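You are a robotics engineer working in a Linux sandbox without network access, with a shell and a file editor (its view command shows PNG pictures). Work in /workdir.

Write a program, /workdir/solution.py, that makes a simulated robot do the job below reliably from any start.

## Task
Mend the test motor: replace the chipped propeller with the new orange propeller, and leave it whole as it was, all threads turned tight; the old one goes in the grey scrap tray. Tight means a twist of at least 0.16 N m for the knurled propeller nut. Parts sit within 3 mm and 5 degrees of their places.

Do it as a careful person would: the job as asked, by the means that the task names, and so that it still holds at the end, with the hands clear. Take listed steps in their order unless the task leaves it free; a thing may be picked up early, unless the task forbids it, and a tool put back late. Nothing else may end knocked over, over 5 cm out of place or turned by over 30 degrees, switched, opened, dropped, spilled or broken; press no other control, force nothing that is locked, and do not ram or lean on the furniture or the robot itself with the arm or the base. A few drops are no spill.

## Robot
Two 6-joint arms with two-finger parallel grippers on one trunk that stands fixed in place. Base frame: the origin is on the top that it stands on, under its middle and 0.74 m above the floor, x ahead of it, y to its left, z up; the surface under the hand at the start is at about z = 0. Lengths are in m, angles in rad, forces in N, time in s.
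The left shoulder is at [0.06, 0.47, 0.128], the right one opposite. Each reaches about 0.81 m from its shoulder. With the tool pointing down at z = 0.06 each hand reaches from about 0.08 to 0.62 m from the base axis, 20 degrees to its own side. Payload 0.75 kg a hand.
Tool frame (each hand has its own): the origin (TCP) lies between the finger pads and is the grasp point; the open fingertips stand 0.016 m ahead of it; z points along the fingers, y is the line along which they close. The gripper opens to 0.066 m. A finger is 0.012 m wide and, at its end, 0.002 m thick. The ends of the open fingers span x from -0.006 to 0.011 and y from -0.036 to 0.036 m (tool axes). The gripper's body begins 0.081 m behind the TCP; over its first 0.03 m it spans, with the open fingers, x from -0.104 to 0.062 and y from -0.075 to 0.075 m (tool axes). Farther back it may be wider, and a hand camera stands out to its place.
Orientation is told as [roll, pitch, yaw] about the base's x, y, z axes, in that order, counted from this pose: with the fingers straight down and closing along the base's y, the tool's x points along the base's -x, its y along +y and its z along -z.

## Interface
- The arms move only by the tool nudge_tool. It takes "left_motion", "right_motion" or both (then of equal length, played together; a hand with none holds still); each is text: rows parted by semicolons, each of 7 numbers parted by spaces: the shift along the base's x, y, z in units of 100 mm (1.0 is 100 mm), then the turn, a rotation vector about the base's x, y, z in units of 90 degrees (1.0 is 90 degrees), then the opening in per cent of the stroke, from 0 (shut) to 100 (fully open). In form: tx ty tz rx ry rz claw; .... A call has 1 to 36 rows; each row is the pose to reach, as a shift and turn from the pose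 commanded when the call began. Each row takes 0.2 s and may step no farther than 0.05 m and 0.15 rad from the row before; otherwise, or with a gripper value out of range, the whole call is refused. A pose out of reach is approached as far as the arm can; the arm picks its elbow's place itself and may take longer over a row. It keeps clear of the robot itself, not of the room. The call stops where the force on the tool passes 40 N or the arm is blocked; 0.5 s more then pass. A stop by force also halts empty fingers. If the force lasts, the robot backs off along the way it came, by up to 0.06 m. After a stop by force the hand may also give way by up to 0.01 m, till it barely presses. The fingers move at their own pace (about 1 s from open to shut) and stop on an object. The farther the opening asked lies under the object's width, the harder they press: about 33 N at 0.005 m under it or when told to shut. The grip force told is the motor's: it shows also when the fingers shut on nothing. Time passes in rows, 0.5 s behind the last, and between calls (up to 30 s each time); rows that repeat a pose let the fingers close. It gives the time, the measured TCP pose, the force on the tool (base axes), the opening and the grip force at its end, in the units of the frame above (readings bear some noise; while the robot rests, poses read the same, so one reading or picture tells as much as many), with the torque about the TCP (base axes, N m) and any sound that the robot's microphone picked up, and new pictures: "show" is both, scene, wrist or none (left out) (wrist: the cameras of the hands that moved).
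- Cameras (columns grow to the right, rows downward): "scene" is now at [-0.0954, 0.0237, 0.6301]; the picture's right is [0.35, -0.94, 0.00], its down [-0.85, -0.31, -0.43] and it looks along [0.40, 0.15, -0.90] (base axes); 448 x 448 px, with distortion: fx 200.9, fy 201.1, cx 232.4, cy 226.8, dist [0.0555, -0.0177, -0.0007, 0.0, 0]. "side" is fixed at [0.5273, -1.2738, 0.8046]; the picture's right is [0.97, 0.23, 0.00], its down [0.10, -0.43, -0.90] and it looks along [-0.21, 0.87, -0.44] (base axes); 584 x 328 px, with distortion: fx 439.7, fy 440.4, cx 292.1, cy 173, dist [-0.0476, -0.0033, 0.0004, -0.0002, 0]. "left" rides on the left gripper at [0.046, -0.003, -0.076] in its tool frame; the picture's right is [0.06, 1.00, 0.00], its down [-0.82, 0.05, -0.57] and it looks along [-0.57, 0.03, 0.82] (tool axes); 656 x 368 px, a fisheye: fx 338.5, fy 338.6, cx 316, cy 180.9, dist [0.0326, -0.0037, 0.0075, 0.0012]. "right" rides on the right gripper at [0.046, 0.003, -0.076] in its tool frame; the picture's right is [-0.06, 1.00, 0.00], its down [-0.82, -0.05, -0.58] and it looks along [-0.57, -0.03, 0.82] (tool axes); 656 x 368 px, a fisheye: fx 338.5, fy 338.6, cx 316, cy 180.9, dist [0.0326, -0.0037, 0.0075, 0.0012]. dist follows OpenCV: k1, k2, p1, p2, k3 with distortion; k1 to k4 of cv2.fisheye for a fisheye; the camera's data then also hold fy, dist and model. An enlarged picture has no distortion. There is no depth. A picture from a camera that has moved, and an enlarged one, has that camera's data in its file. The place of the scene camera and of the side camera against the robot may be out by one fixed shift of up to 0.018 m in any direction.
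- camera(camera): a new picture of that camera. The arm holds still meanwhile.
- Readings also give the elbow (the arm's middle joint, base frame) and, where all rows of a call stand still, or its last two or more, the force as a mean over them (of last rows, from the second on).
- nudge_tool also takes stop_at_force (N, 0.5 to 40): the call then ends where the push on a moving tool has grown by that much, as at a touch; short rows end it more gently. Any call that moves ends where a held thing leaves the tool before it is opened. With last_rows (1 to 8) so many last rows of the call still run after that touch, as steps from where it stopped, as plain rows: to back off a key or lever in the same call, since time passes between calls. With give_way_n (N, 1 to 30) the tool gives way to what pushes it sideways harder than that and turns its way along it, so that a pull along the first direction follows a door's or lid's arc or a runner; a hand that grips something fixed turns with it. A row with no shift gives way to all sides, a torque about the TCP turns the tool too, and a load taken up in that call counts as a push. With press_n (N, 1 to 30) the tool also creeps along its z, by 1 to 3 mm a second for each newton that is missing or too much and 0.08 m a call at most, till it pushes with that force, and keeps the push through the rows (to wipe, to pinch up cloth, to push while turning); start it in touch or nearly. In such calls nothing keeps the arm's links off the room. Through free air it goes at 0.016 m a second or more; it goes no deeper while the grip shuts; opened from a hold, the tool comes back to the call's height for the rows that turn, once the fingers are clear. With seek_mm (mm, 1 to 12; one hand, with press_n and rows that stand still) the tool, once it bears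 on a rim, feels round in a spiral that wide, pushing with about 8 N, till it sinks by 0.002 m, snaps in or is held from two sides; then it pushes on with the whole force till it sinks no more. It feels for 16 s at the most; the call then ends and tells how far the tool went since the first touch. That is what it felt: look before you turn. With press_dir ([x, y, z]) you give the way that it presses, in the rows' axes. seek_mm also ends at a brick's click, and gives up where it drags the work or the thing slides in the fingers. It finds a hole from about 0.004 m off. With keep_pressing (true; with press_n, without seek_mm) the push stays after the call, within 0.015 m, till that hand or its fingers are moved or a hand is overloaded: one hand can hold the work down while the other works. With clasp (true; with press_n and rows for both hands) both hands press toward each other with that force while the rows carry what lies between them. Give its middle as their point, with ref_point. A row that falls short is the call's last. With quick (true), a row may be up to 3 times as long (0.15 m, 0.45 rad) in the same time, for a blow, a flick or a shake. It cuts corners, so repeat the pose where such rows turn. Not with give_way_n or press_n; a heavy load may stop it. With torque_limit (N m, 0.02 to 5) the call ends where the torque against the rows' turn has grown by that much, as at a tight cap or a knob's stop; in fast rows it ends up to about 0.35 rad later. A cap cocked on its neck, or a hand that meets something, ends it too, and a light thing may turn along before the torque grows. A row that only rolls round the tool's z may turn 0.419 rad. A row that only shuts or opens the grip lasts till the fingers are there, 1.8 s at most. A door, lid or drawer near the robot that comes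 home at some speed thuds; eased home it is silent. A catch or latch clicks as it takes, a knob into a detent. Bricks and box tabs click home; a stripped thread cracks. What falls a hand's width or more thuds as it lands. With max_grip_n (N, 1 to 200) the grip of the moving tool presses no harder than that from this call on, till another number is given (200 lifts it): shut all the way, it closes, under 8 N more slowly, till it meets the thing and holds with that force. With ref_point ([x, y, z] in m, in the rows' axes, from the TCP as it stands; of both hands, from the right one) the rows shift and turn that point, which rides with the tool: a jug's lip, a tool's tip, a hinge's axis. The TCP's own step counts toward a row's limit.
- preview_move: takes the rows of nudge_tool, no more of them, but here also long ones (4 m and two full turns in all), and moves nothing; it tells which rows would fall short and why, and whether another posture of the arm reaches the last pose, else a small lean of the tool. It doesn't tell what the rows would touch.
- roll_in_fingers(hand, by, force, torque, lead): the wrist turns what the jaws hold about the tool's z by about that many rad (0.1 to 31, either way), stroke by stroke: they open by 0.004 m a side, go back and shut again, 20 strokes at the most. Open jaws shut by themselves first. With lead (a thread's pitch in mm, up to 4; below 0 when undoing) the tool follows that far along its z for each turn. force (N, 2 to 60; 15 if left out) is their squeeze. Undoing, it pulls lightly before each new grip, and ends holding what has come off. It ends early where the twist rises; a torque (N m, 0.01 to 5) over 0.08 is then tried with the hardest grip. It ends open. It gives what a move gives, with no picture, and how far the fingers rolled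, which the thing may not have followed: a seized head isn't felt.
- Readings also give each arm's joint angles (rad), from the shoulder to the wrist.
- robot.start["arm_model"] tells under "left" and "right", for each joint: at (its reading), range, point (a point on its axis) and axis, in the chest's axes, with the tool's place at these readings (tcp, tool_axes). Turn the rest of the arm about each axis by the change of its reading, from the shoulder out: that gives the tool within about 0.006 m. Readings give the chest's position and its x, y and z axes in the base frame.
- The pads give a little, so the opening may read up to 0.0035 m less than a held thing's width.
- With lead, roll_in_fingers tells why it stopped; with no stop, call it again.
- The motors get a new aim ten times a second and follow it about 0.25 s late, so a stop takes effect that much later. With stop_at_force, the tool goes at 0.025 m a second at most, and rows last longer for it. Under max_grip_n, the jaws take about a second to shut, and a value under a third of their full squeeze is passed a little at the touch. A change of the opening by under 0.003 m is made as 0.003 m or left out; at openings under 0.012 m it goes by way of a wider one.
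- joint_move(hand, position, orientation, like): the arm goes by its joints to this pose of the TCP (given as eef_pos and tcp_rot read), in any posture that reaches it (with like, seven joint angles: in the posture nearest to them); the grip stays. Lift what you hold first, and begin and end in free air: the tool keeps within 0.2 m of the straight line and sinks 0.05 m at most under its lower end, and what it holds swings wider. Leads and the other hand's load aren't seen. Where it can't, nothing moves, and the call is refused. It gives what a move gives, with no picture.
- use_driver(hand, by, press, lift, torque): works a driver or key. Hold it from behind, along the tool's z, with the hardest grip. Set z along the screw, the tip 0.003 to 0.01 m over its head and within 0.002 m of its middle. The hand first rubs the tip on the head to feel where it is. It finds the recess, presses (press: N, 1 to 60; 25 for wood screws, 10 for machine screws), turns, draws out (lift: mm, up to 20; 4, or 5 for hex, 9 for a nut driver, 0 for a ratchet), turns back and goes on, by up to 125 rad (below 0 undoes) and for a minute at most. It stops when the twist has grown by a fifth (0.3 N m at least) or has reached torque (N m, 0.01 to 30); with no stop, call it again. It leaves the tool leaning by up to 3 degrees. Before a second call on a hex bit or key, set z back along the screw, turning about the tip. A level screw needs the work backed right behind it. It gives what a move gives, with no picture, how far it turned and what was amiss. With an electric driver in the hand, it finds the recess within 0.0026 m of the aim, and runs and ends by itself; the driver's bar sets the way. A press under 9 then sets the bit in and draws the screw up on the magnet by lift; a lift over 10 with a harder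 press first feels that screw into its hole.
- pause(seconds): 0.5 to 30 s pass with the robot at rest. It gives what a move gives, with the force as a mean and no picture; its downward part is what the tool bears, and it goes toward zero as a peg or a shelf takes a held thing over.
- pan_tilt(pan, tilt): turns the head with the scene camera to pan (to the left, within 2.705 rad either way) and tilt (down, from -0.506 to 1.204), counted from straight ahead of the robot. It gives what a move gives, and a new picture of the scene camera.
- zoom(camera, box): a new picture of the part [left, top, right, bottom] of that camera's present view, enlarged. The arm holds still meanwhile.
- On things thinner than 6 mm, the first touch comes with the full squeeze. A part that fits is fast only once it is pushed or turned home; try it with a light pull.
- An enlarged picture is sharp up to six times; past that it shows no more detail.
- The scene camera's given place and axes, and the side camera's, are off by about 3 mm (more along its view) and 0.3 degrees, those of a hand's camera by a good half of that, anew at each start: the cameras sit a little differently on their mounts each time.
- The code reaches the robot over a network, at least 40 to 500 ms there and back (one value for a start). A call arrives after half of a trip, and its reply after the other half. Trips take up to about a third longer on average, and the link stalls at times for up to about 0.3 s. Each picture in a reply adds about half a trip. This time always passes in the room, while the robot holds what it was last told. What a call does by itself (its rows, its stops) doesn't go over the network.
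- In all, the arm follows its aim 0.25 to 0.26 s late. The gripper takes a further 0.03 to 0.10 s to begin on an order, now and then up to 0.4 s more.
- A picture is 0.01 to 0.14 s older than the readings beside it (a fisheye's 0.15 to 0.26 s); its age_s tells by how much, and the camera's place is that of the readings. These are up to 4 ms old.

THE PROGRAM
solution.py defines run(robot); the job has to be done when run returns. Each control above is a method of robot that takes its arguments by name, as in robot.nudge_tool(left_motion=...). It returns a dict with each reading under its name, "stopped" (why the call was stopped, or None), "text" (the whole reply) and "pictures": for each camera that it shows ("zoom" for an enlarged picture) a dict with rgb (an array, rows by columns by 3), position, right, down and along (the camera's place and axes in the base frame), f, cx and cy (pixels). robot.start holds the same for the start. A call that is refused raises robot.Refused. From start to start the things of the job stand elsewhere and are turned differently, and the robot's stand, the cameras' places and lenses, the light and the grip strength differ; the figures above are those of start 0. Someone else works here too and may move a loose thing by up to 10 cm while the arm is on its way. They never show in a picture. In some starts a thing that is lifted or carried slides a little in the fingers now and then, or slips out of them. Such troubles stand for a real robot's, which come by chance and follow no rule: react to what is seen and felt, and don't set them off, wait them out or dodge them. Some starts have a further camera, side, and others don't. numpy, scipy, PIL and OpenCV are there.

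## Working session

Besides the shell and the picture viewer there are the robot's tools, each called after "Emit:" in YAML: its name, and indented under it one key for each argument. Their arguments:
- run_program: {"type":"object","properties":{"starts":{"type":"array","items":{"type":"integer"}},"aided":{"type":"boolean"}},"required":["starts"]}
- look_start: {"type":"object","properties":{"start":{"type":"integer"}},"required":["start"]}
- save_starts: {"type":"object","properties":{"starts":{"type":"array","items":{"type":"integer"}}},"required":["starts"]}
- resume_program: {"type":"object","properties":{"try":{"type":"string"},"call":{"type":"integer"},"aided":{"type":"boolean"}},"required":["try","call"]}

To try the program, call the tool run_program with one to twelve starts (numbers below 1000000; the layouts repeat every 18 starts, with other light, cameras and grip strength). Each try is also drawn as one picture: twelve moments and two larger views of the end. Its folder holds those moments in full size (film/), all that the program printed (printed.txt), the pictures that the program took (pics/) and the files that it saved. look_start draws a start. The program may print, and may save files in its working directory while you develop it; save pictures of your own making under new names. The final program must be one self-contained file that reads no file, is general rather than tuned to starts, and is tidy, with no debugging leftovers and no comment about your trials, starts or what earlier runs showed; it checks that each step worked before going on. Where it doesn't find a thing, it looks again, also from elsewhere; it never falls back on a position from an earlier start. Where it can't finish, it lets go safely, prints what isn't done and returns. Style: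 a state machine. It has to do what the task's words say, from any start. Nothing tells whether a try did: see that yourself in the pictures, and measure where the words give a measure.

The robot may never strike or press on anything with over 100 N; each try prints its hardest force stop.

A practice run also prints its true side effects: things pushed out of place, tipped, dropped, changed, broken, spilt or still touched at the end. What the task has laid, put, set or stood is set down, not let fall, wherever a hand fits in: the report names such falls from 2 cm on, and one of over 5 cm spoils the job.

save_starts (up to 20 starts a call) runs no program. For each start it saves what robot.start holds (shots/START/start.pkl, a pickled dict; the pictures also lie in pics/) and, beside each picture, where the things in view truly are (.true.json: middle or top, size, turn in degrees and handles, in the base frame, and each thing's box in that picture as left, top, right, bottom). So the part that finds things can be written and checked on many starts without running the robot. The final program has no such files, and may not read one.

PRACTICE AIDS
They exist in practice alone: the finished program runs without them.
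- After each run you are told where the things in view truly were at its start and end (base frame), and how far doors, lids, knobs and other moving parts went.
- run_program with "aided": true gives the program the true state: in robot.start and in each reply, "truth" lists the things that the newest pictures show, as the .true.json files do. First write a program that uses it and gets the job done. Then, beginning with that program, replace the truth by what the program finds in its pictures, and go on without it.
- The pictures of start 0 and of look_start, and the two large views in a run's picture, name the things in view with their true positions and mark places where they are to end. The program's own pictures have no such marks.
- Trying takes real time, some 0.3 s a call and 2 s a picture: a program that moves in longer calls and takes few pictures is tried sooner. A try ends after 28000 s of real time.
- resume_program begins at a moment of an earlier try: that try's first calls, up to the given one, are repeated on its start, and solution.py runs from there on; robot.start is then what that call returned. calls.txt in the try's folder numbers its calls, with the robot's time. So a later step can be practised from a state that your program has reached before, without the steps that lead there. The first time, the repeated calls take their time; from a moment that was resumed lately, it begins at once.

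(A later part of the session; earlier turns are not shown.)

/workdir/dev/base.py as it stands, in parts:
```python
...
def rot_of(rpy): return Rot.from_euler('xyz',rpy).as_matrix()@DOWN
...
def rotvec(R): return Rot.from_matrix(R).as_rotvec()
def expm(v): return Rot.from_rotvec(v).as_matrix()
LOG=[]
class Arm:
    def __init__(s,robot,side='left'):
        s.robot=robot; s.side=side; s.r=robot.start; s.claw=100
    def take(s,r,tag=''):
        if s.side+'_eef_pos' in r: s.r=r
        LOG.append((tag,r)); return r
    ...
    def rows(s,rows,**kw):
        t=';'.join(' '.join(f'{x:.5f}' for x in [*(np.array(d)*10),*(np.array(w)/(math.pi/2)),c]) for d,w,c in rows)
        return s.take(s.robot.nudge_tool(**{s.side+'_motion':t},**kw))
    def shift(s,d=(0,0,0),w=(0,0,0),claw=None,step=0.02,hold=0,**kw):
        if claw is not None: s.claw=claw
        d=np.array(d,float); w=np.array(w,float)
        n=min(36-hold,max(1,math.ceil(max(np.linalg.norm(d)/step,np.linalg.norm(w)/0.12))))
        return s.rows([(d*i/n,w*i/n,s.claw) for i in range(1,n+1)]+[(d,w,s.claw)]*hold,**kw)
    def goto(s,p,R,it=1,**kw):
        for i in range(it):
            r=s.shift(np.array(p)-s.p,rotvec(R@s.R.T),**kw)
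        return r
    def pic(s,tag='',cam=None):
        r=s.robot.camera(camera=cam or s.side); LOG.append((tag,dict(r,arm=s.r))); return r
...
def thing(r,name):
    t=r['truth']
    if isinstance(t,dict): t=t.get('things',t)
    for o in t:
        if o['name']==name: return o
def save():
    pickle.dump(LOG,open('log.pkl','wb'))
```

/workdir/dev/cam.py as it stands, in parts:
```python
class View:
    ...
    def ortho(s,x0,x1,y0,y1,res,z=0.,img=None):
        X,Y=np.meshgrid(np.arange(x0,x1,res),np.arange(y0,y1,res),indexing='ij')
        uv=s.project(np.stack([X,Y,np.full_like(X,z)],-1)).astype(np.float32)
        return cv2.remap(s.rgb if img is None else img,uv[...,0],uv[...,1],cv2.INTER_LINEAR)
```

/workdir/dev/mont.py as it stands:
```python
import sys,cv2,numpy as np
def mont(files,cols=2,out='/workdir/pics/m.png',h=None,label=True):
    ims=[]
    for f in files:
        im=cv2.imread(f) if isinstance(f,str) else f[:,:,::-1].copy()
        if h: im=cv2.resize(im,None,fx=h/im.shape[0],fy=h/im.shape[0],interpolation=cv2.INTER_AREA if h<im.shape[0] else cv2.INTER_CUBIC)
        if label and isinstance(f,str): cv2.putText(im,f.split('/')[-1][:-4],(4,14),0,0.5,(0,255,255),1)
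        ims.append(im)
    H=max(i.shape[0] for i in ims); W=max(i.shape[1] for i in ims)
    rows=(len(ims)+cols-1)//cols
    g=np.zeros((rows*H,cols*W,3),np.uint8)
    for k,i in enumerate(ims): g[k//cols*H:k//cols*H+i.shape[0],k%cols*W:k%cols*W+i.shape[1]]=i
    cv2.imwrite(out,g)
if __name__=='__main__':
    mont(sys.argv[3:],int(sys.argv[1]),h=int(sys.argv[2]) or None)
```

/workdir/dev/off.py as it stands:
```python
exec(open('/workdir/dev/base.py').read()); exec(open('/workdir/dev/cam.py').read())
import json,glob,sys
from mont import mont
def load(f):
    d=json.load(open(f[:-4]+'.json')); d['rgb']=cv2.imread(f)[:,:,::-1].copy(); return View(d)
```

View /workdir/pics/m.png

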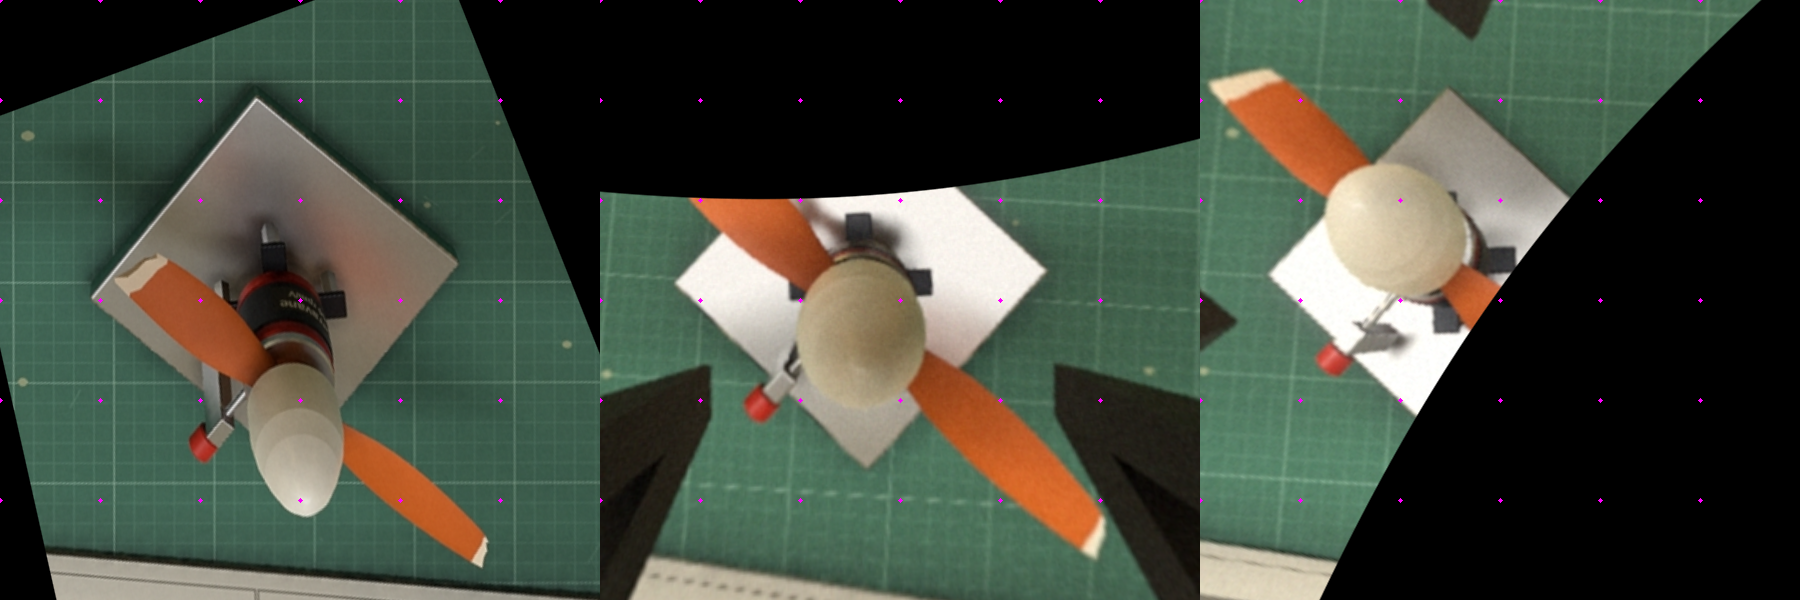

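```bash
cd /workdir/dev; cat > grid.py <<'EOF'
MINOR, MAJOR = 0.01, 0.05
def green_mask(rgb):
    b=cv2.GaussianBlur(rgb.astype(np.float32),(0,0),1.2)+2
    return (b[...,1]>1.17*b[...,0])&(b[...,1]>1.0*b[...,2])&(b[...,2]>0.5*b[...,1])&(b[...,1]>25)
def line_response(rgb,sigma=4.):
    m=cv2.erode(green_mask(rgb).astype(np.uint8),np.ones((5,5),np.uint8)).astype(np.float32)
    g=rgb.astype(np.float32).sum(2)+10
    base=cv2.GaussianBlur(g*m,(0,0),sigma)/(cv2.GaussianBlur(m,(0,0),sigma)+1e-4)
    return np.clip(g/(base+1e-3)-1,-0.15,0.25)*m,m
def moved(view,x):
    """view pose changed by shift x[:3] and turn x[3:] (base axes)."""
    return view.pos+x[:3],expm(x[3:])@view.R
def hit(pos,R,rays,z=0.):
    d=rays@R.T; return pos[:2]+d[:,:2]*((z-pos[2])/d[:,2])[:,None]
def robust_fit(res,x0,scale,prior,iters=8):
    x=np.array(x0,float); n=len(x)
    for it in range(iters):
        r=res(x); J=np.column_stack([(res(x+1e-5*e)-r)/1e-5 for e in np.eye(n)])
        s=scale*max(1.,4./(1+it))
        w=1/(1+(r/s)**2)**2
        H=(J*w[:,None]).T@J/scale**2+np.diag(1/np.asarray(prior)**2)
        x-=np.linalg.solve(H,(J*w[:,None]).T@r/scale**2+(x-x0)/np.asarray(prior)**2)
    return x,res(x),np.linalg.inv(H)
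def grid_patches(view,resp,mask,inside,size,reach):
    res=0.001; n=int(size/res)
    c=view.pos[:2]+view.R[:2,2]*view.pos[2]*0.6 if reach[0] is None else reach[0]
    x0,y0=np.round((c-reach[1])/res)*res; span=2*reach[1]
    both=view.ortho(x0,x0+span,y0,y0+span,res,img=np.dstack([resp,mask]))
    X,Y=np.meshgrid(x0+res*np.arange(both.shape[0]),y0+res*np.arange(both.shape[1]),indexing='ij')
    if inside is not None: both*=inside(X,Y)[...,None]
    win=np.outer(np.hanning(n+2)[1:-1],np.hanning(n+2)[1:-1])
    out=[]
    for i in range(0,both.shape[0]-n,n//2):
        for j in range(0,both.shape[1]-n,n//2):
            w=both[i:i+n,j:j+n,1]*win; t=w.sum()
            if t>0.45*win.sum():
                xs,ys=X[i:i+n,0],Y[0,j:j+n]
                p=both[i:i+n,j:j+n,0]*win; p=p-w*p.sum()/t
                out.append((np.array([w.sum(1)@xs/t,w.sum(0)@ys/t]),xs,ys,p/t))
    return out
def grid_pose(view,phase=None,inside=None,reach=(None,0.24),sigma=4.,verbose=False):
    resp,mask=line_response(view.rgb,sigma)
    pos0=view.pos.copy()
    F=np.arange(-24,24.1,1.)
    for rnd in range(2):
        obs=[]
        for c,xs,ys,p in grid_patches(view,resp,mask,inside,0.056,reach):
            for ax in (0,1):
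                fx,fy=F+100*(ax==0),F+100*(ax==1)
                A=np.abs(np.exp(-2j*np.pi*np.outer(fx,xs-c[0]))@p@np.exp(-2j*np.pi*np.outer(ys-c[1],fy)))
                i,j=np.unravel_index(A.argmax(),A.shape)
                if 0<i<len(F)-1 and 0<j<len(F)-1 and A[i,j]>0.002:
                    di=0.5*(A[i-1,j]-A[i+1,j])/(A[i-1,j]-2*A[i,j]+A[i+1,j]); dj=0.5*(A[i,j-1]-A[i,j+1])/(A[i,j-1]-2*A[i,j]+A[i,j+1])
                    obs.append((c[0],c[1],ax,fx[i]+di,fy[j]+dj,A[i,j]))
        if len(obs)<8: return None
        o=np.array(obs); ax=o[:,2].astype(int); k=np.arange(len(o)); e=0.002
        P=np.column_stack([o[:,:2],0*k])
        rays=[(P+d-view.pos)@view.R for d in ([0,0,0],[e,0,0],[0,e,0])]
        def res(x):
            pos,R=moved(view,np.r_[0,0,x]); a,b,c=(hit(pos,R,r)[k,ax] for r in rays)
            return np.r_[(b-a)/e*100-o[:,3],(c-a)/e*100-o[:,4]]
        x,r,C=robust_fit(res,np.zeros(4),1.5,[0.015,0.1,0.1,0.1])
        view.pos,view.R=moved(view,np.r_[0,0,x])
        if verbose: print('freq',len(o),x,np.median(np.abs(r)),np.sqrt(np.diag(C)))
    for rnd in range(3):
        obs=[]
        for c,xs,ys,p in grid_patches(view,resp,mask,inside,0.036,reach):
            obs.append((c[0],c[1],0,p.sum(1)@np.exp(2j*np.pi*xs/MINOR)))
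            obs.append((c[0],c[1],1,p.sum(0)@np.exp(2j*np.pi*ys/MINOR)))
        if len(obs)<12: return None
        o=np.array(obs); z=o[:,3]; o=o[:,:3].real; ax=o[:,2].astype(int); k=np.arange(len(o))
        rays=(np.column_stack([o[:,:2],0*k])-view.pos)@view.R
        amp=np.minimum(np.abs(z)/np.median(np.abs(z)),1.3)
        mean=np.array([np.angle((z/np.abs(z)*amp)[ax==a].sum()) for a in (0,1)])*MINOR/2/np.pi
        off=np.angle(z)*MINOR/2/np.pi-mean[ax]
        def res(x):
            pos,R=moved(view,x); d=hit(pos,R,rays)[k,ax]-o[k,ax]+off
            return ((d+MINOR/2)%MINOR-MINOR/2)*amp
        x,r,C=robust_fit(res,np.zeros(6),0.0004,[0.02,0.02,0.01,0.05,0.05,0.05])
        view.pos,view.R=moved(view,x); view.pos[:2]-=mean
        if verbose: print('phase',len(o),x,np.median(np.abs(r)),np.sqrt(np.diag(C)))
    good=np.mean(np.abs(r)<0.0008*amp)
    score=np.zeros((2,5)); cnt=np.zeros((2,5))
    for c,xs,ys,p in grid_patches(view,resp,mask,inside,0.036,reach):
        for a,(t,q) in enumerate(((xs,p.sum(1)),(ys,p.sum(0)))):
            n=np.round(t/MINOR); near=np.abs(t/MINOR-n)<0.16
            np.add.at(score[a],(n[near]%5).astype(int),q[near])
    view.pos[:2]-=score.argmax(1)*MINOR
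    s=np.sort(score,1)
    info=dict(n=len(o),good=good,med=np.median(np.abs(r)),sd=np.sqrt(np.diag(C)),major=(s[:,-1]/np.maximum(s[:,-2],1e-9)).min())
    if phase is not None: view.pos[:2]+=phase
    info['phase']=(pos0[:2]-view.pos[:2]+MAJOR/2)%MAJOR-MAJOR/2
    view.pos[:2]+=np.round((pos0[:2]-view.pos[:2])/MAJOR)*MAJOR
    return info
EOF
echo "exec(open('/workdir/dev/grid.py').read())" >> off.py
python3 -c "
from off import *
for f in ['002_start0/pics/002_zoom','004_start0/pics/005_left','004_start0/pics/011_left','004_start0/pics/054_left','004_start0/pics/059_left','004_start0/pics/000_left','004_start0/pics/000_right']:
    v=load('../runs/'+f+'.png'); p0,R0=v.pos.copy(),v.R.copy()
    t=time.time()
    i=grid_pose(v,inside=lambda X,Y:Y>-0.16,verbose='005' in f,reach=(np.array([0.33,0.1]),0.24) if 'zoom' in f else (None,0.24))
    print(f,v.pos-p0,np.degrees(rotvec(v.R@R0.T)),i,time.time()-t)
"
```

```text
002_start0/pics/002_zoom [ 0.0108 -0.0058 -0.0002] [-0.0072  0.101  -0.098 ] {'n': 346, 'good': np.float64(0.9739884393063584), 'med': np.float64(0.00011790729030357996), 'sd': array([0.0004, 0.0006, 0.0005, 0.0007, 0.0008, 0.0004]), 'major': np.float64(2.8190666555164983), 'phase': array([-0.0108,  0.0058])} 0.3721184730529785
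freq 129 [ 0.0029 -0.0031  0.0559  0.0425] 1.0625199871857731 [0.0011 0.0042 0.0038 0.0019]
freq 127 [-0.0013 -0.0069 -0.0004  0.002 ] 1.2189311619964152 [0.0012 0.0048 0.004  0.002 ]
phase 314 [ 0.0021  0.0005 -0.0003 -0.0019  0.0054 -0.0015] 0.00017809438533700347 [0.0004 0.0004 0.0002 0.0012 0.0012 0.0004]
phase 314 [ 0.0001 -0.0001  0.      0.0001  0.0003 -0.0002] 0.00017070967236862064 [0.0004 0.0004 0.0002 0.0012 0.0011 0.0004]
phase 316 [-0.0001 -0.      0.      0.     -0.      0.    ] 0.0001722304683783208 [0.0004 0.0004 0.0002 0.0011 0.0011 0.0004]
004_start0/pics/005_left [0.0219 0.005  0.0013] [-0.667   3.5139  2.4392] {'n': 316, 'good': np.float64(0.9367088607594937), 'med': np.float64(0.0001722304683783208), 'sd': array([0.0004, 0.0004, 0.0002, 0.0011, 0.0011, 0.0004]), 'major': np.float64(3.16691221795611), 'phase': array([-0.0219, -0.005 ])} 0.3191852569580078
004_start0/pics/011_left [0.0208 0.0054 0.0014] [-0.6213  3.6237  3.3404] {'n': 288, 'good': np.float64(0.9618055555555556), 'med': np.float64(0.00016564629903123378), 'sd': array([0.0003, 0.0003, 0.0001, 0.0009, 0.0008, 0.0004]), 'major': np.float64(2.6549302781088606), 'phase': array([-0.0208, -0.0054])} 0.2904629707336426
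004_start0/pics/054_left [0.0204 0.0054 0.0018] [-0.6338  3.5238  3.321 ] {'n': 286, 'good': np.float64(0.9475524475524476), 'med': np.float64(0.0001749750282291101), 'sd': array([0.0003, 0.0003, 0.0002, 0.001 , 0.0009, 0.0004]), 'major': np.float64(2.7262159333022917), 'phase': array([-0.0204, -0.0054])} 0.31357598304748535
004_start0/pics/059_left [ 0.0198 -0.001   0.007 ] [-0.6125  3.4329  3.3613] {'n': 274, 'good': np.float64(0.9416058394160584), 'med': np.float64(0.0001561370337267138), 'sd': array([0.0003, 0.0003, 0.0001, 0.0008, 0.0012, 0.0003]), 'major': np.float64(2.755996436532301), 'phase': array([-0.0198,  0.001 ])} 0.31864476203918457
004_start0/pics/000_left [ 0.0171 -0.0042  0.0069] [-1.8218  3.1031  2.7996] {'n': 284, 'good': np.float64(0.9295774647887324), 'med': np.float64(0.00019077655779539037), 'sd': array([0.0008, 0.0008, 0.0005, 0.002 , 0.0024, 0.0006]), 'major': np.float64(4.2215661750515325), 'phase': array([-0.0171,  0.0042])} 0.26715874671936035
004_start0/pics/000_right [ 0.0135  0.0033 -0.0054] [ 0.2966 -1.5772 -3.6708] {'n': 218, 'good': np.float64(0.9220183486238532), 'med': np.float64(0.0001850249862064966), 'sd': array([0.0009, 0.0006, 0.0006, 0.0016, 0.0027, 0.0007]), 'major': np.float64(2.873377260864342), 'phase': array([-0.0135, -0.0033])} 0.27974748611450195
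```

```bash
cd /workdir/dev; python3 - <<'EOF'
s=open('base.py').read()
s=s.replace("s.r=robot.start; s.claw=100","s.r=robot.start; s.claw=100; s.cp=s.p; s.cR=s.R")
s=s.replace("        return s.take(s.robot.nudge_tool(**{s.side+'_motion':t},**kw))","""        r=s.robot.nudge_tool(**{s.side+'_motion':t},**kw)
        s.cp=s.cp+np.array(rows[-1][0]); s.cR=expm(rows[-1][1])@s.cR
        r['cp']=s.cp; r['cR']=s.cR; r['side']=s.side
        return s.take(r,'move')""")
s+='''
def fk(model,q):
    """TCP place, axes and Jacobian (chest axes) from the joint readings."""
    R=np.eye(3); t=np.zeros(3); pts=[]; axs=[]
    for k in (0,1,3,4,5,6):
        a=np.array(model['axis'][k]); a/=np.linalg.norm(a); p=np.array(model['point'][k])
        pts.append(R@p+t); axs.append(R@a)
        Q=expm(a*(q[k]-model['at'][k])); t=t+R@(p-Q@p); R=R@Q
    tcp=R@np.array(model['tcp'])+t
    J=np.array([np.r_[np.cross(a,tcp-p),a] for p,a in zip(pts,axs)]).T
    return tcp,R@np.array(model['tool_axes']).T,J
'''
open('base.py','w').write(s)
EOF
cat > e2.py <<'EOF'
def run(robot):
    L=Arm(robot); Rr=Arm(robot,'right')
    LOG.append(('start',robot.start))
    st=thing(robot.start,'motor test stand'); c=np.array(st['centre']); yaw=math.radians(st['yaw'])
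    Rr.goto([0.25,-0.35,0.28],rot_of([0,0,0]))
    R=rot_of([0,0,-1.0])
    L.goto([c[0],c[1],0.2],R)
    m=robot.start['arm_model']['left']
    rng=np.random.default_rng(0)
    cp0,cR0=L.cp.copy(),L.cR.copy()
    J=fk(m,L.r['left_joint angles'])[2]
    for j in range(6):
        for a in [0.03,-0.03,-0.025,-0.02,-0.015,-0.012,-0.009,-0.006,-0.003,0,0.003,0.006,0.009,0.012,0.015,0.02,0.03,0]:
            a*=1 if j<3 else 2
            d=J[:,j]*a
            L.shift(cp0+d[:3]-L.cp,rotvec(expm(d[3:])@cR0@L.cR.T))
            if a in (0.03,-0.03,0.06,-0.06): L.pic(f'j{j} {a}')
    for k in range(14):
        d=J@(rng.normal(size=6)*0.02)
        L.shift(cp0+d[:3]-L.cp,rotvec(expm(d[3:])@cR0@L.cR.T))
        L.pic(f'r{k}')
    for y in (-1.6,-2.2,-1.6,-1.0,-0.4,0.2):
        L.shift(cp0-L.cp,rotvec(rot_of([0,0,y])@L.cR.T))
        L.pic(f'y{y}')
    save()
EOF
cat base.py e2.py > ../solution.py
```

```text
(no output)
```

Emit:
run_program:
  starts: [0,4]
  aided: true

```text
start 0: the program ran to its end; ended at 157 s after 174 calls; force stops 0; side effects: none; picture: runs/005_start0/film.png
truly, at the start (base frame, m): motor test stand middle [0.325, 0.084, 0.061], turned -130.0 degrees; orange propeller middle [0.293, 0.359, 0.006], turned -160.0 degrees; white spinner cone middle [0.325, 0.084, 0.115], turned -130.0 degrees; chipped propeller middle [0.331, 0.092, 0.083], turned -130.0 degrees; scrap top [0.219, -0.121, 0.004], turned -94.0 degrees; grey scrap tray middle [0.219, -0.121, 0.011], turned -94.0 degrees; yellow supply lead middle [0.266, -0.25, 0.003]; leaflet middle [0.573, 0.118, 0.133], turned -95.0 degrees; yellow plug middle [0.305, -0.29, 0.006], turned -90.0 degrees; white plug middle [0.325, -0.343, 0.006], turned -90.0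 degrees
truly, at the end (base frame, m): motor test stand middle [0.325, 0.084, 0.061], turned -130.0 degrees; orange propeller middle [0.293, 0.359, 0.006], turned -160.0 degrees; white spinner cone middle [0.325, 0.084, 0.115], turned -130.0 degrees; chipped propeller middle [0.331, 0.092, 0.083], turned -130.0 degrees; scrap top [0.219, -0.121, 0.004], turned -94.0 degrees; leaflet middle [0.573, 0.118, 0.133], turned -95.0 degrees; white lead middle [0.229, -0.395, 0.002]; white plug middle [0.325, -0.343, 0.006], turned -90.0 degrees; yellow plug middle [0.305, -0.29, 0.006], turned -90.0 degrees; grey scrap tray middle [0.219, -0.121, 0.011], turned -94.0 degrees; yellow supply lead middle [0.266, -0.25, 0.003]; white plug middle [0.325, -0.447, 0.006], turned -90.0 degrees; red plug middle [0.328, -0.493, 0.006], turned -90.0 degrees; purple hard-case pack middle [0.422, -0.625, 0.028], turned -90.0 degrees

start 4: the program ran to its end; ended at 139 s after 174 calls; force stops 0; side effects: none; picture: runs/005_start4/film.png
truly, at the start (base frame, m): motor test stand middle [0.431, 0.086, 0.061], turned -88.0 degrees; orange propeller middle [0.457, 0.284, 0.006], turned -99.0 degrees; white spinner cone middle [0.431, 0.086, 0.115], turned -88.0 degrees; chipped propeller middle [0.431, 0.096, 0.083], turned -88.0 degrees; scrap top [0.287, -0.06, 0.004], turned -97.0 degrees; grey scrap tray middle [0.287, -0.06, 0.011], turned -97.0 degrees; yellow supply lead middle [0.316, -0.251, 0.003]; yellow plug middle [0.355, -0.29, 0.006], turned -90.0 degrees; white plug middle [0.374, -0.343, 0.006], turned -90.0 degrees; leaflet middle [0.636, -0.004, 0.133], turned -87.0 degrees; white lead middle [0.279, -0.395, 0.002]
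truly, at the end (base frame, m): motor test stand middle [0.431, 0.086, 0.061], turned -88.0 degrees; orange propeller middle [0.457, 0.284, 0.006], turned -99.0 degrees; white spinner cone middle [0.431, 0.086, 0.115], turned -88.0 degrees; chipped propeller middle [0.431, 0.096, 0.083], turned -88.0 degrees; scrap top [0.287, -0.06, 0.004], turned -97.0 degrees; leaflet middle [0.636, -0.004, 0.133], turned -87.0 degrees; grey scrap tray middle [0.287, -0.06, 0.011], turned -97.0 degrees; white lead middle [0.279, -0.395, 0.002]; white plug middle [0.374, -0.343, 0.006], turned -90.0 degrees; yellow plug middle [0.355, -0.29, 0.006], turned -90.0 degrees; yellow supply lead middle [0.316, -0.251, 0.003]; white plug middle [0.374, -0.447, 0.006], turned -90.0 degrees; red plug middle [0.378, -0.493, 0.006], turned -90.0 degrees; purple hard-case pack middle [0.472, -0.625, 0.028], turned -90.0 degrees
```

```bash
cd /workdir/dev; python3 -c "import matplotlib; print(matplotlib.__version__)"; cat > a2.py <<'EOF'
from off import *
def ik(m,q,p,R):
    q=np.array(q,float); idx=[0,1,3,4,5,6]
    for i in range(6):
        t,Q,J=fk(m,q); q[idx]+=np.linalg.solve(J,np.r_[p-t,rotvec(R@Q.T)])
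    return q[idx]
for run in ('005_start0','005_start4'):
    log=pickle.load(open(f'../runs/{run}/log.pkl','rb'))
    st=log[0][1]; m=st['arm_model']['left']; ch=np.array(st['chest position'])
    rows=[]
    for tag,r in log:
        if tag=='move' and r['side']=='left':
            q=r['left_joint angles']; p=np.array(r['left_eef_pos'])-ch; R=rot_of(r['left_tcp_rot'])
            qm=ik(m,q,p,R); qc=ik(m,q,r['cp']-ch,r['cR']); J=fk(m,q)[2]
            tau=J.T@np.r_[r['left_force'],r['left_wrist_torque']]
            rows.append(np.r_[qm,qc,tau,np.array(q)[[0,1,3,4,5,6]]])
    A=np.array(rows); np.save(run+'.npy',A)
    print(run,'ik vs read',np.abs(A[:,:6]-A[:,18:]).max(0))
    for j in range(6):
        e=(A[:,6+j]-A[:,j])*1000; k=np.polyfit(e,A[:,12+j],1)
        s=slice(1+18*j,19+18*j)
        print('j',j,'kp',k[0]*1000,'e0',-k[1]/k[0],'res',np.std(A[:,12+j]-np.polyval(k,e)))
        print('  cmd',np.round((A[s,6+j]-A[0,6+j])*1000).astype(int)); print('  err',np.round(e[s],1))
    print(np.round((A[-20:,6:12]-A[-20:,:6])*1000,1)[:14].T); print(np.round(np.diff(A[-21:,:6],axis=0)*1000,0)[:14].T)
EOF
python3 a2.py
```

```text
005_start0 ik vs read [0.002  0.0019 0.0039 0.0018 0.0031 0.003 ]
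j 0 kp -26.89643884908867 e0 4.461994169581107 res 0.22395910271459304
  cmd [ 30 -30 -25 -20 -15 -12  -9  -6  -3   0   3   6   9  12  15  20  30   0]
  err [6.9 2.7 7.8 7.3 7.  3.6 2.6 4.6 5.6 8.2 8.2 7.9 7.7 7.6 6.7 8.7 6.7 1.7]
j 1 kp -8.121481227518984 e0 3.3375032282023076 res 0.8746814619038599
  cmd [ 31 -29 -24 -20 -15 -12  -9  -6  -3   0   3   6   9  12  15  20  31   0]
  err [ 12.1 -30.3 -25.1 -19.8 -15.3 -12.1  -9.2  -6.6  -2.5   0.5   2.9   5.9   9.4  11.1  10.5   7.4  11.2 -20.4]
j 2 kp -163.20467084282345 e0 -11.675209530395518 res 1.7266978762462262
  cmd [ 30 -31 -26 -21 -15 -12  -9  -6  -3   0   3   6   9  12  15  20  30   0]
  err [  0.7 -15.9 -10.   -6.8  -2.1  -2.   -5.1 -14.1 -10.7  -3.2  -4.7  -4.6  -6.9  -5.9  -4.4 -10.6  -6.4 -10.9]
j 3 kp -7.197053758851949 e0 -10.52783687398793 res 0.10813812373260621
  cmd [ 60 -60 -50 -40 -30 -24 -18 -12  -6   0   6  12  18  24  30  40  60   0]
  err [ -2.1 -17.1 -11.2  -6.2  -3.3  -2.3 -10.3 -11.3  -5.3  -4.4  -4.4  -3.4  -5.4  -6.3  -7.2  -3.3  -9.2 -17.2]
j 4 kp -37.35562410373268 e0 -1.5566895120830433 res 1.2270324328392634
  cmd [ 59 -61 -51 -41 -30 -24 -18 -12  -6   0   6  12  18  24  30  39  59   0]
  err [ 8.1 -6.2  5.5 14.8 10.7  5.6 11.2  6.6 11.8  8.7  6.2 11.9 11.1 12.7  8.  12.9  6.3 -6.2]
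j 5 kp -1.811500446229641 e0 3.89015440417001 res 0.024821755392919188
  cmd [ 60 -60 -50 -40 -30 -24 -18 -12  -6   0   6  12  18  24  30  40  60   0]
  err [ 6.7  0.8  6.9  9.7  3.7  9.7 10.7 12.2  6.7 12.3 11.1 11.5 12.7 11.7 10.7 11.8 12.1 -0.1]
[[  6.3   5.   -0.3   8.4   8.2   0.6   4.9   7.7   5.4   1.2  11.6   9.8   2.8  -0.1]
 [ -9.5  11.5  -8.6   6.1 -12.7 -19.4 -19.8   1.1   7.  -14.1 -32.8   7.5 -33.1  15.4]
 [ -1.7 -19.7 -23.3  -0.8  -6.6  -2.8  -5.9 -14.  -12.2  -8.9  -6.4 -18.7  -8.8 -32.4]
 [ -9.5 -13.4 -10.4  -5.8 -17.   -6.1  -5.3 -17.4 -12.5  -7.3 -17.8 -16.5  -6.1  -8. ]
 [ -3.8   1.5   5.5   3.1   4.6  15.7   4.1  11.5   2.6   0.8  11.7   6.4   3.1  18.2]
 [  7.6   1.4   4.9  12.8   6.5   6.3  11.2   8.8   1.3   1.1  10.6  12.6   9.7  -1.5]]
[[  1.  24. -66.  45.  10. -30.   3.  36.  11. -57.   6.  42.  -4. -16.]
 [  1.   1.  -1.   8.  -0.   0.   1.  -1.   5.   1. -13.  11.   1.   4.]
 [  1. -10. -10.   3.  -6.   8.  23.  -4.  -1.   0.  25. -12.  15. -11.]
 [ -0. -24.   9.  37. -35.  19.  18. -22. -24.  32. -13. -34.   6.  15.]
 [ -0.  -6.  -3.  -0.   3.   2. -19.  48. -19. -23.  19.   1. -12.  -9.]
 [ -0.  -1. -10.   5.   4.   3.  18.  10. -18. -25.  -2.  17.   9. -30.]]
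005_start4 ik vs read [0.0015 0.007  0.0111 0.0023 0.0062 0.0024]
j 0 kp -49.15831393481946 e0 5.611638631308402 res 0.30698424164095556
  cmd [ 30 -30 -25 -20 -15 -12  -9  -6  -3   0   3   6   9  12  15  20  30   0]
  err [ 8.9  5.2 10.5 10.   9.2 10.8  9.1 12.1 12.1 10.9  9.9 10.5 10.   8.9 10.8  8.2 10.4  7.2]
j 1 kp 15.695807481663298 e0 -34.19510297755802 res 1.6857261176178873
  cmd [ 32 -27 -23 -18 -14 -11  -9  -6  -3   0   3   6   9  12  15  21  32   0]
  err [ -0.2 -57.1 -45.8 -40.2 -37.1 -31.5 -26.5 -24.9 -22.3 -19.8 -13.7 -10.  -10.4  -9.5   0.8   0.1   6.  -31.9]
j 2 kp 12.56263442493783 e0 10.671841083763386 res 2.446244859631474
  cmd [ 30 -35 -29 -23 -17 -13 -10  -7  -3   0   3   6   9  13  16  21  30   0]
  err [ 11.7  30.7  15.8  -3.6   8.1   1.4   1.7  11.8  14.2   2.4  11.3  -1.6 -22.2 -16.9  -7.3  -3.   15.2   0.8]
j 3 kp -5.22856077356537 e0 -17.472117708527996 res 0.11855952063055716
  cmd [ 60 -60 -50 -40 -30 -24 -18 -12  -6   0   6  12  18  24  30  40  60   0]
  err [-12.6 -19.2 -16.  -14.1 -14.1 -14.2  -9.2 -14.4  -8.5 -16.9 -13.4 -10.8 -15.6 -17.3 -16.8 -15.2  -9.9 -19.3]
j 4 kp -38.80332070395659 e0 -11.977094312829335 res 2.133235561782013
  cmd [ 58 -63 -52 -41 -31 -25 -18 -12  -6   0   6  12  18  24  30  39  58   0]
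  err [ 14.8 -16.3  -5.3   4.4   1.9  17.6   5.9   8.5   8.6  12.9  -1.3   7.2  -0.    1.8  11.4   6.2   5.1 -15.6]
j 5 kp -3.7703059937676 e0 -1.915601762323491 res 0.027334537978821995
  cmd [ 60 -60 -50 -40 -30 -24 -18 -12  -6   0   6  12  18  24  30  40  60   0]
  err [ 6.3 -3.1  3.2  0.9  5.7  4.7  3.8  4.8  5.7  5.8  4.9  8.1  3.8  2.   5.4  8.   0.4 -5.5]
[[  8.   10.5   5.1  11.6  12.4   4.4  10.2  10.5   9.7   3.3  10.1   9.1   4.9   4.9]
 [-19.6   7.   -8.    9.6 -11.2 -17.5 -15.5   5.6  15.   -8.5 -36.7   2.4 -35.5   2.1]
 [ -5.6 -21.5 -25.7 -28.  -38.8 -28.6 -22.4 -28.9 -32.  -18.1 -17.8 -11.1   6.4  -9.9]
 [-13.1 -19.7 -11.6 -15.2 -22.2 -12.  -14.4 -18.9 -19.7 -10.2 -16.6 -14.2 -14.2 -15.5]
 [  0.4   5.3   7.8  12.9  18.4  19.4   6.1  15.    9.1   9.4  18.9   0.3  -4.9   0.1]
 [  3.2  -3.1   0.9   3.3  -0.6   2.    1.3   3.9  -7.   -2.8   0.2   3.5   5.4  -2.7]]
[[  2.  21. -67.  48.   9. -30.   1.  39.  10. -55.  10.  41.  -7. -19.]
 [  3.  -3.  -1.  -0.   2.   0.  -2.   0.   4.   1.  -4.  15.  -4.  17.]
 [  4. -15. -20.  39.  -1.   1.  16. -10.   0.  -6.  28. -36.  11. -22.]
 [ -2. -21.   4.  45. -39.  19.  21. -30. -18.  28. -18. -35.  17.  15.]
 [ -8.  -5.   4. -14.  -1.  13. -18.  49. -21. -28.  19.  17. -12.   2.]
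 [ -1.  -1. -11.  11.   1.   1.  24.   6. -15. -30.   4.  16.   4. -33.]]Traceback (most recent call last):
  File "<string>", line 1, in <module>
    import matplotlib; print(matplotlib.__version__)
    ^^^^^^^^^^^^^^^^^
ModuleNotFoundError: No module named 'matplotlib'
```

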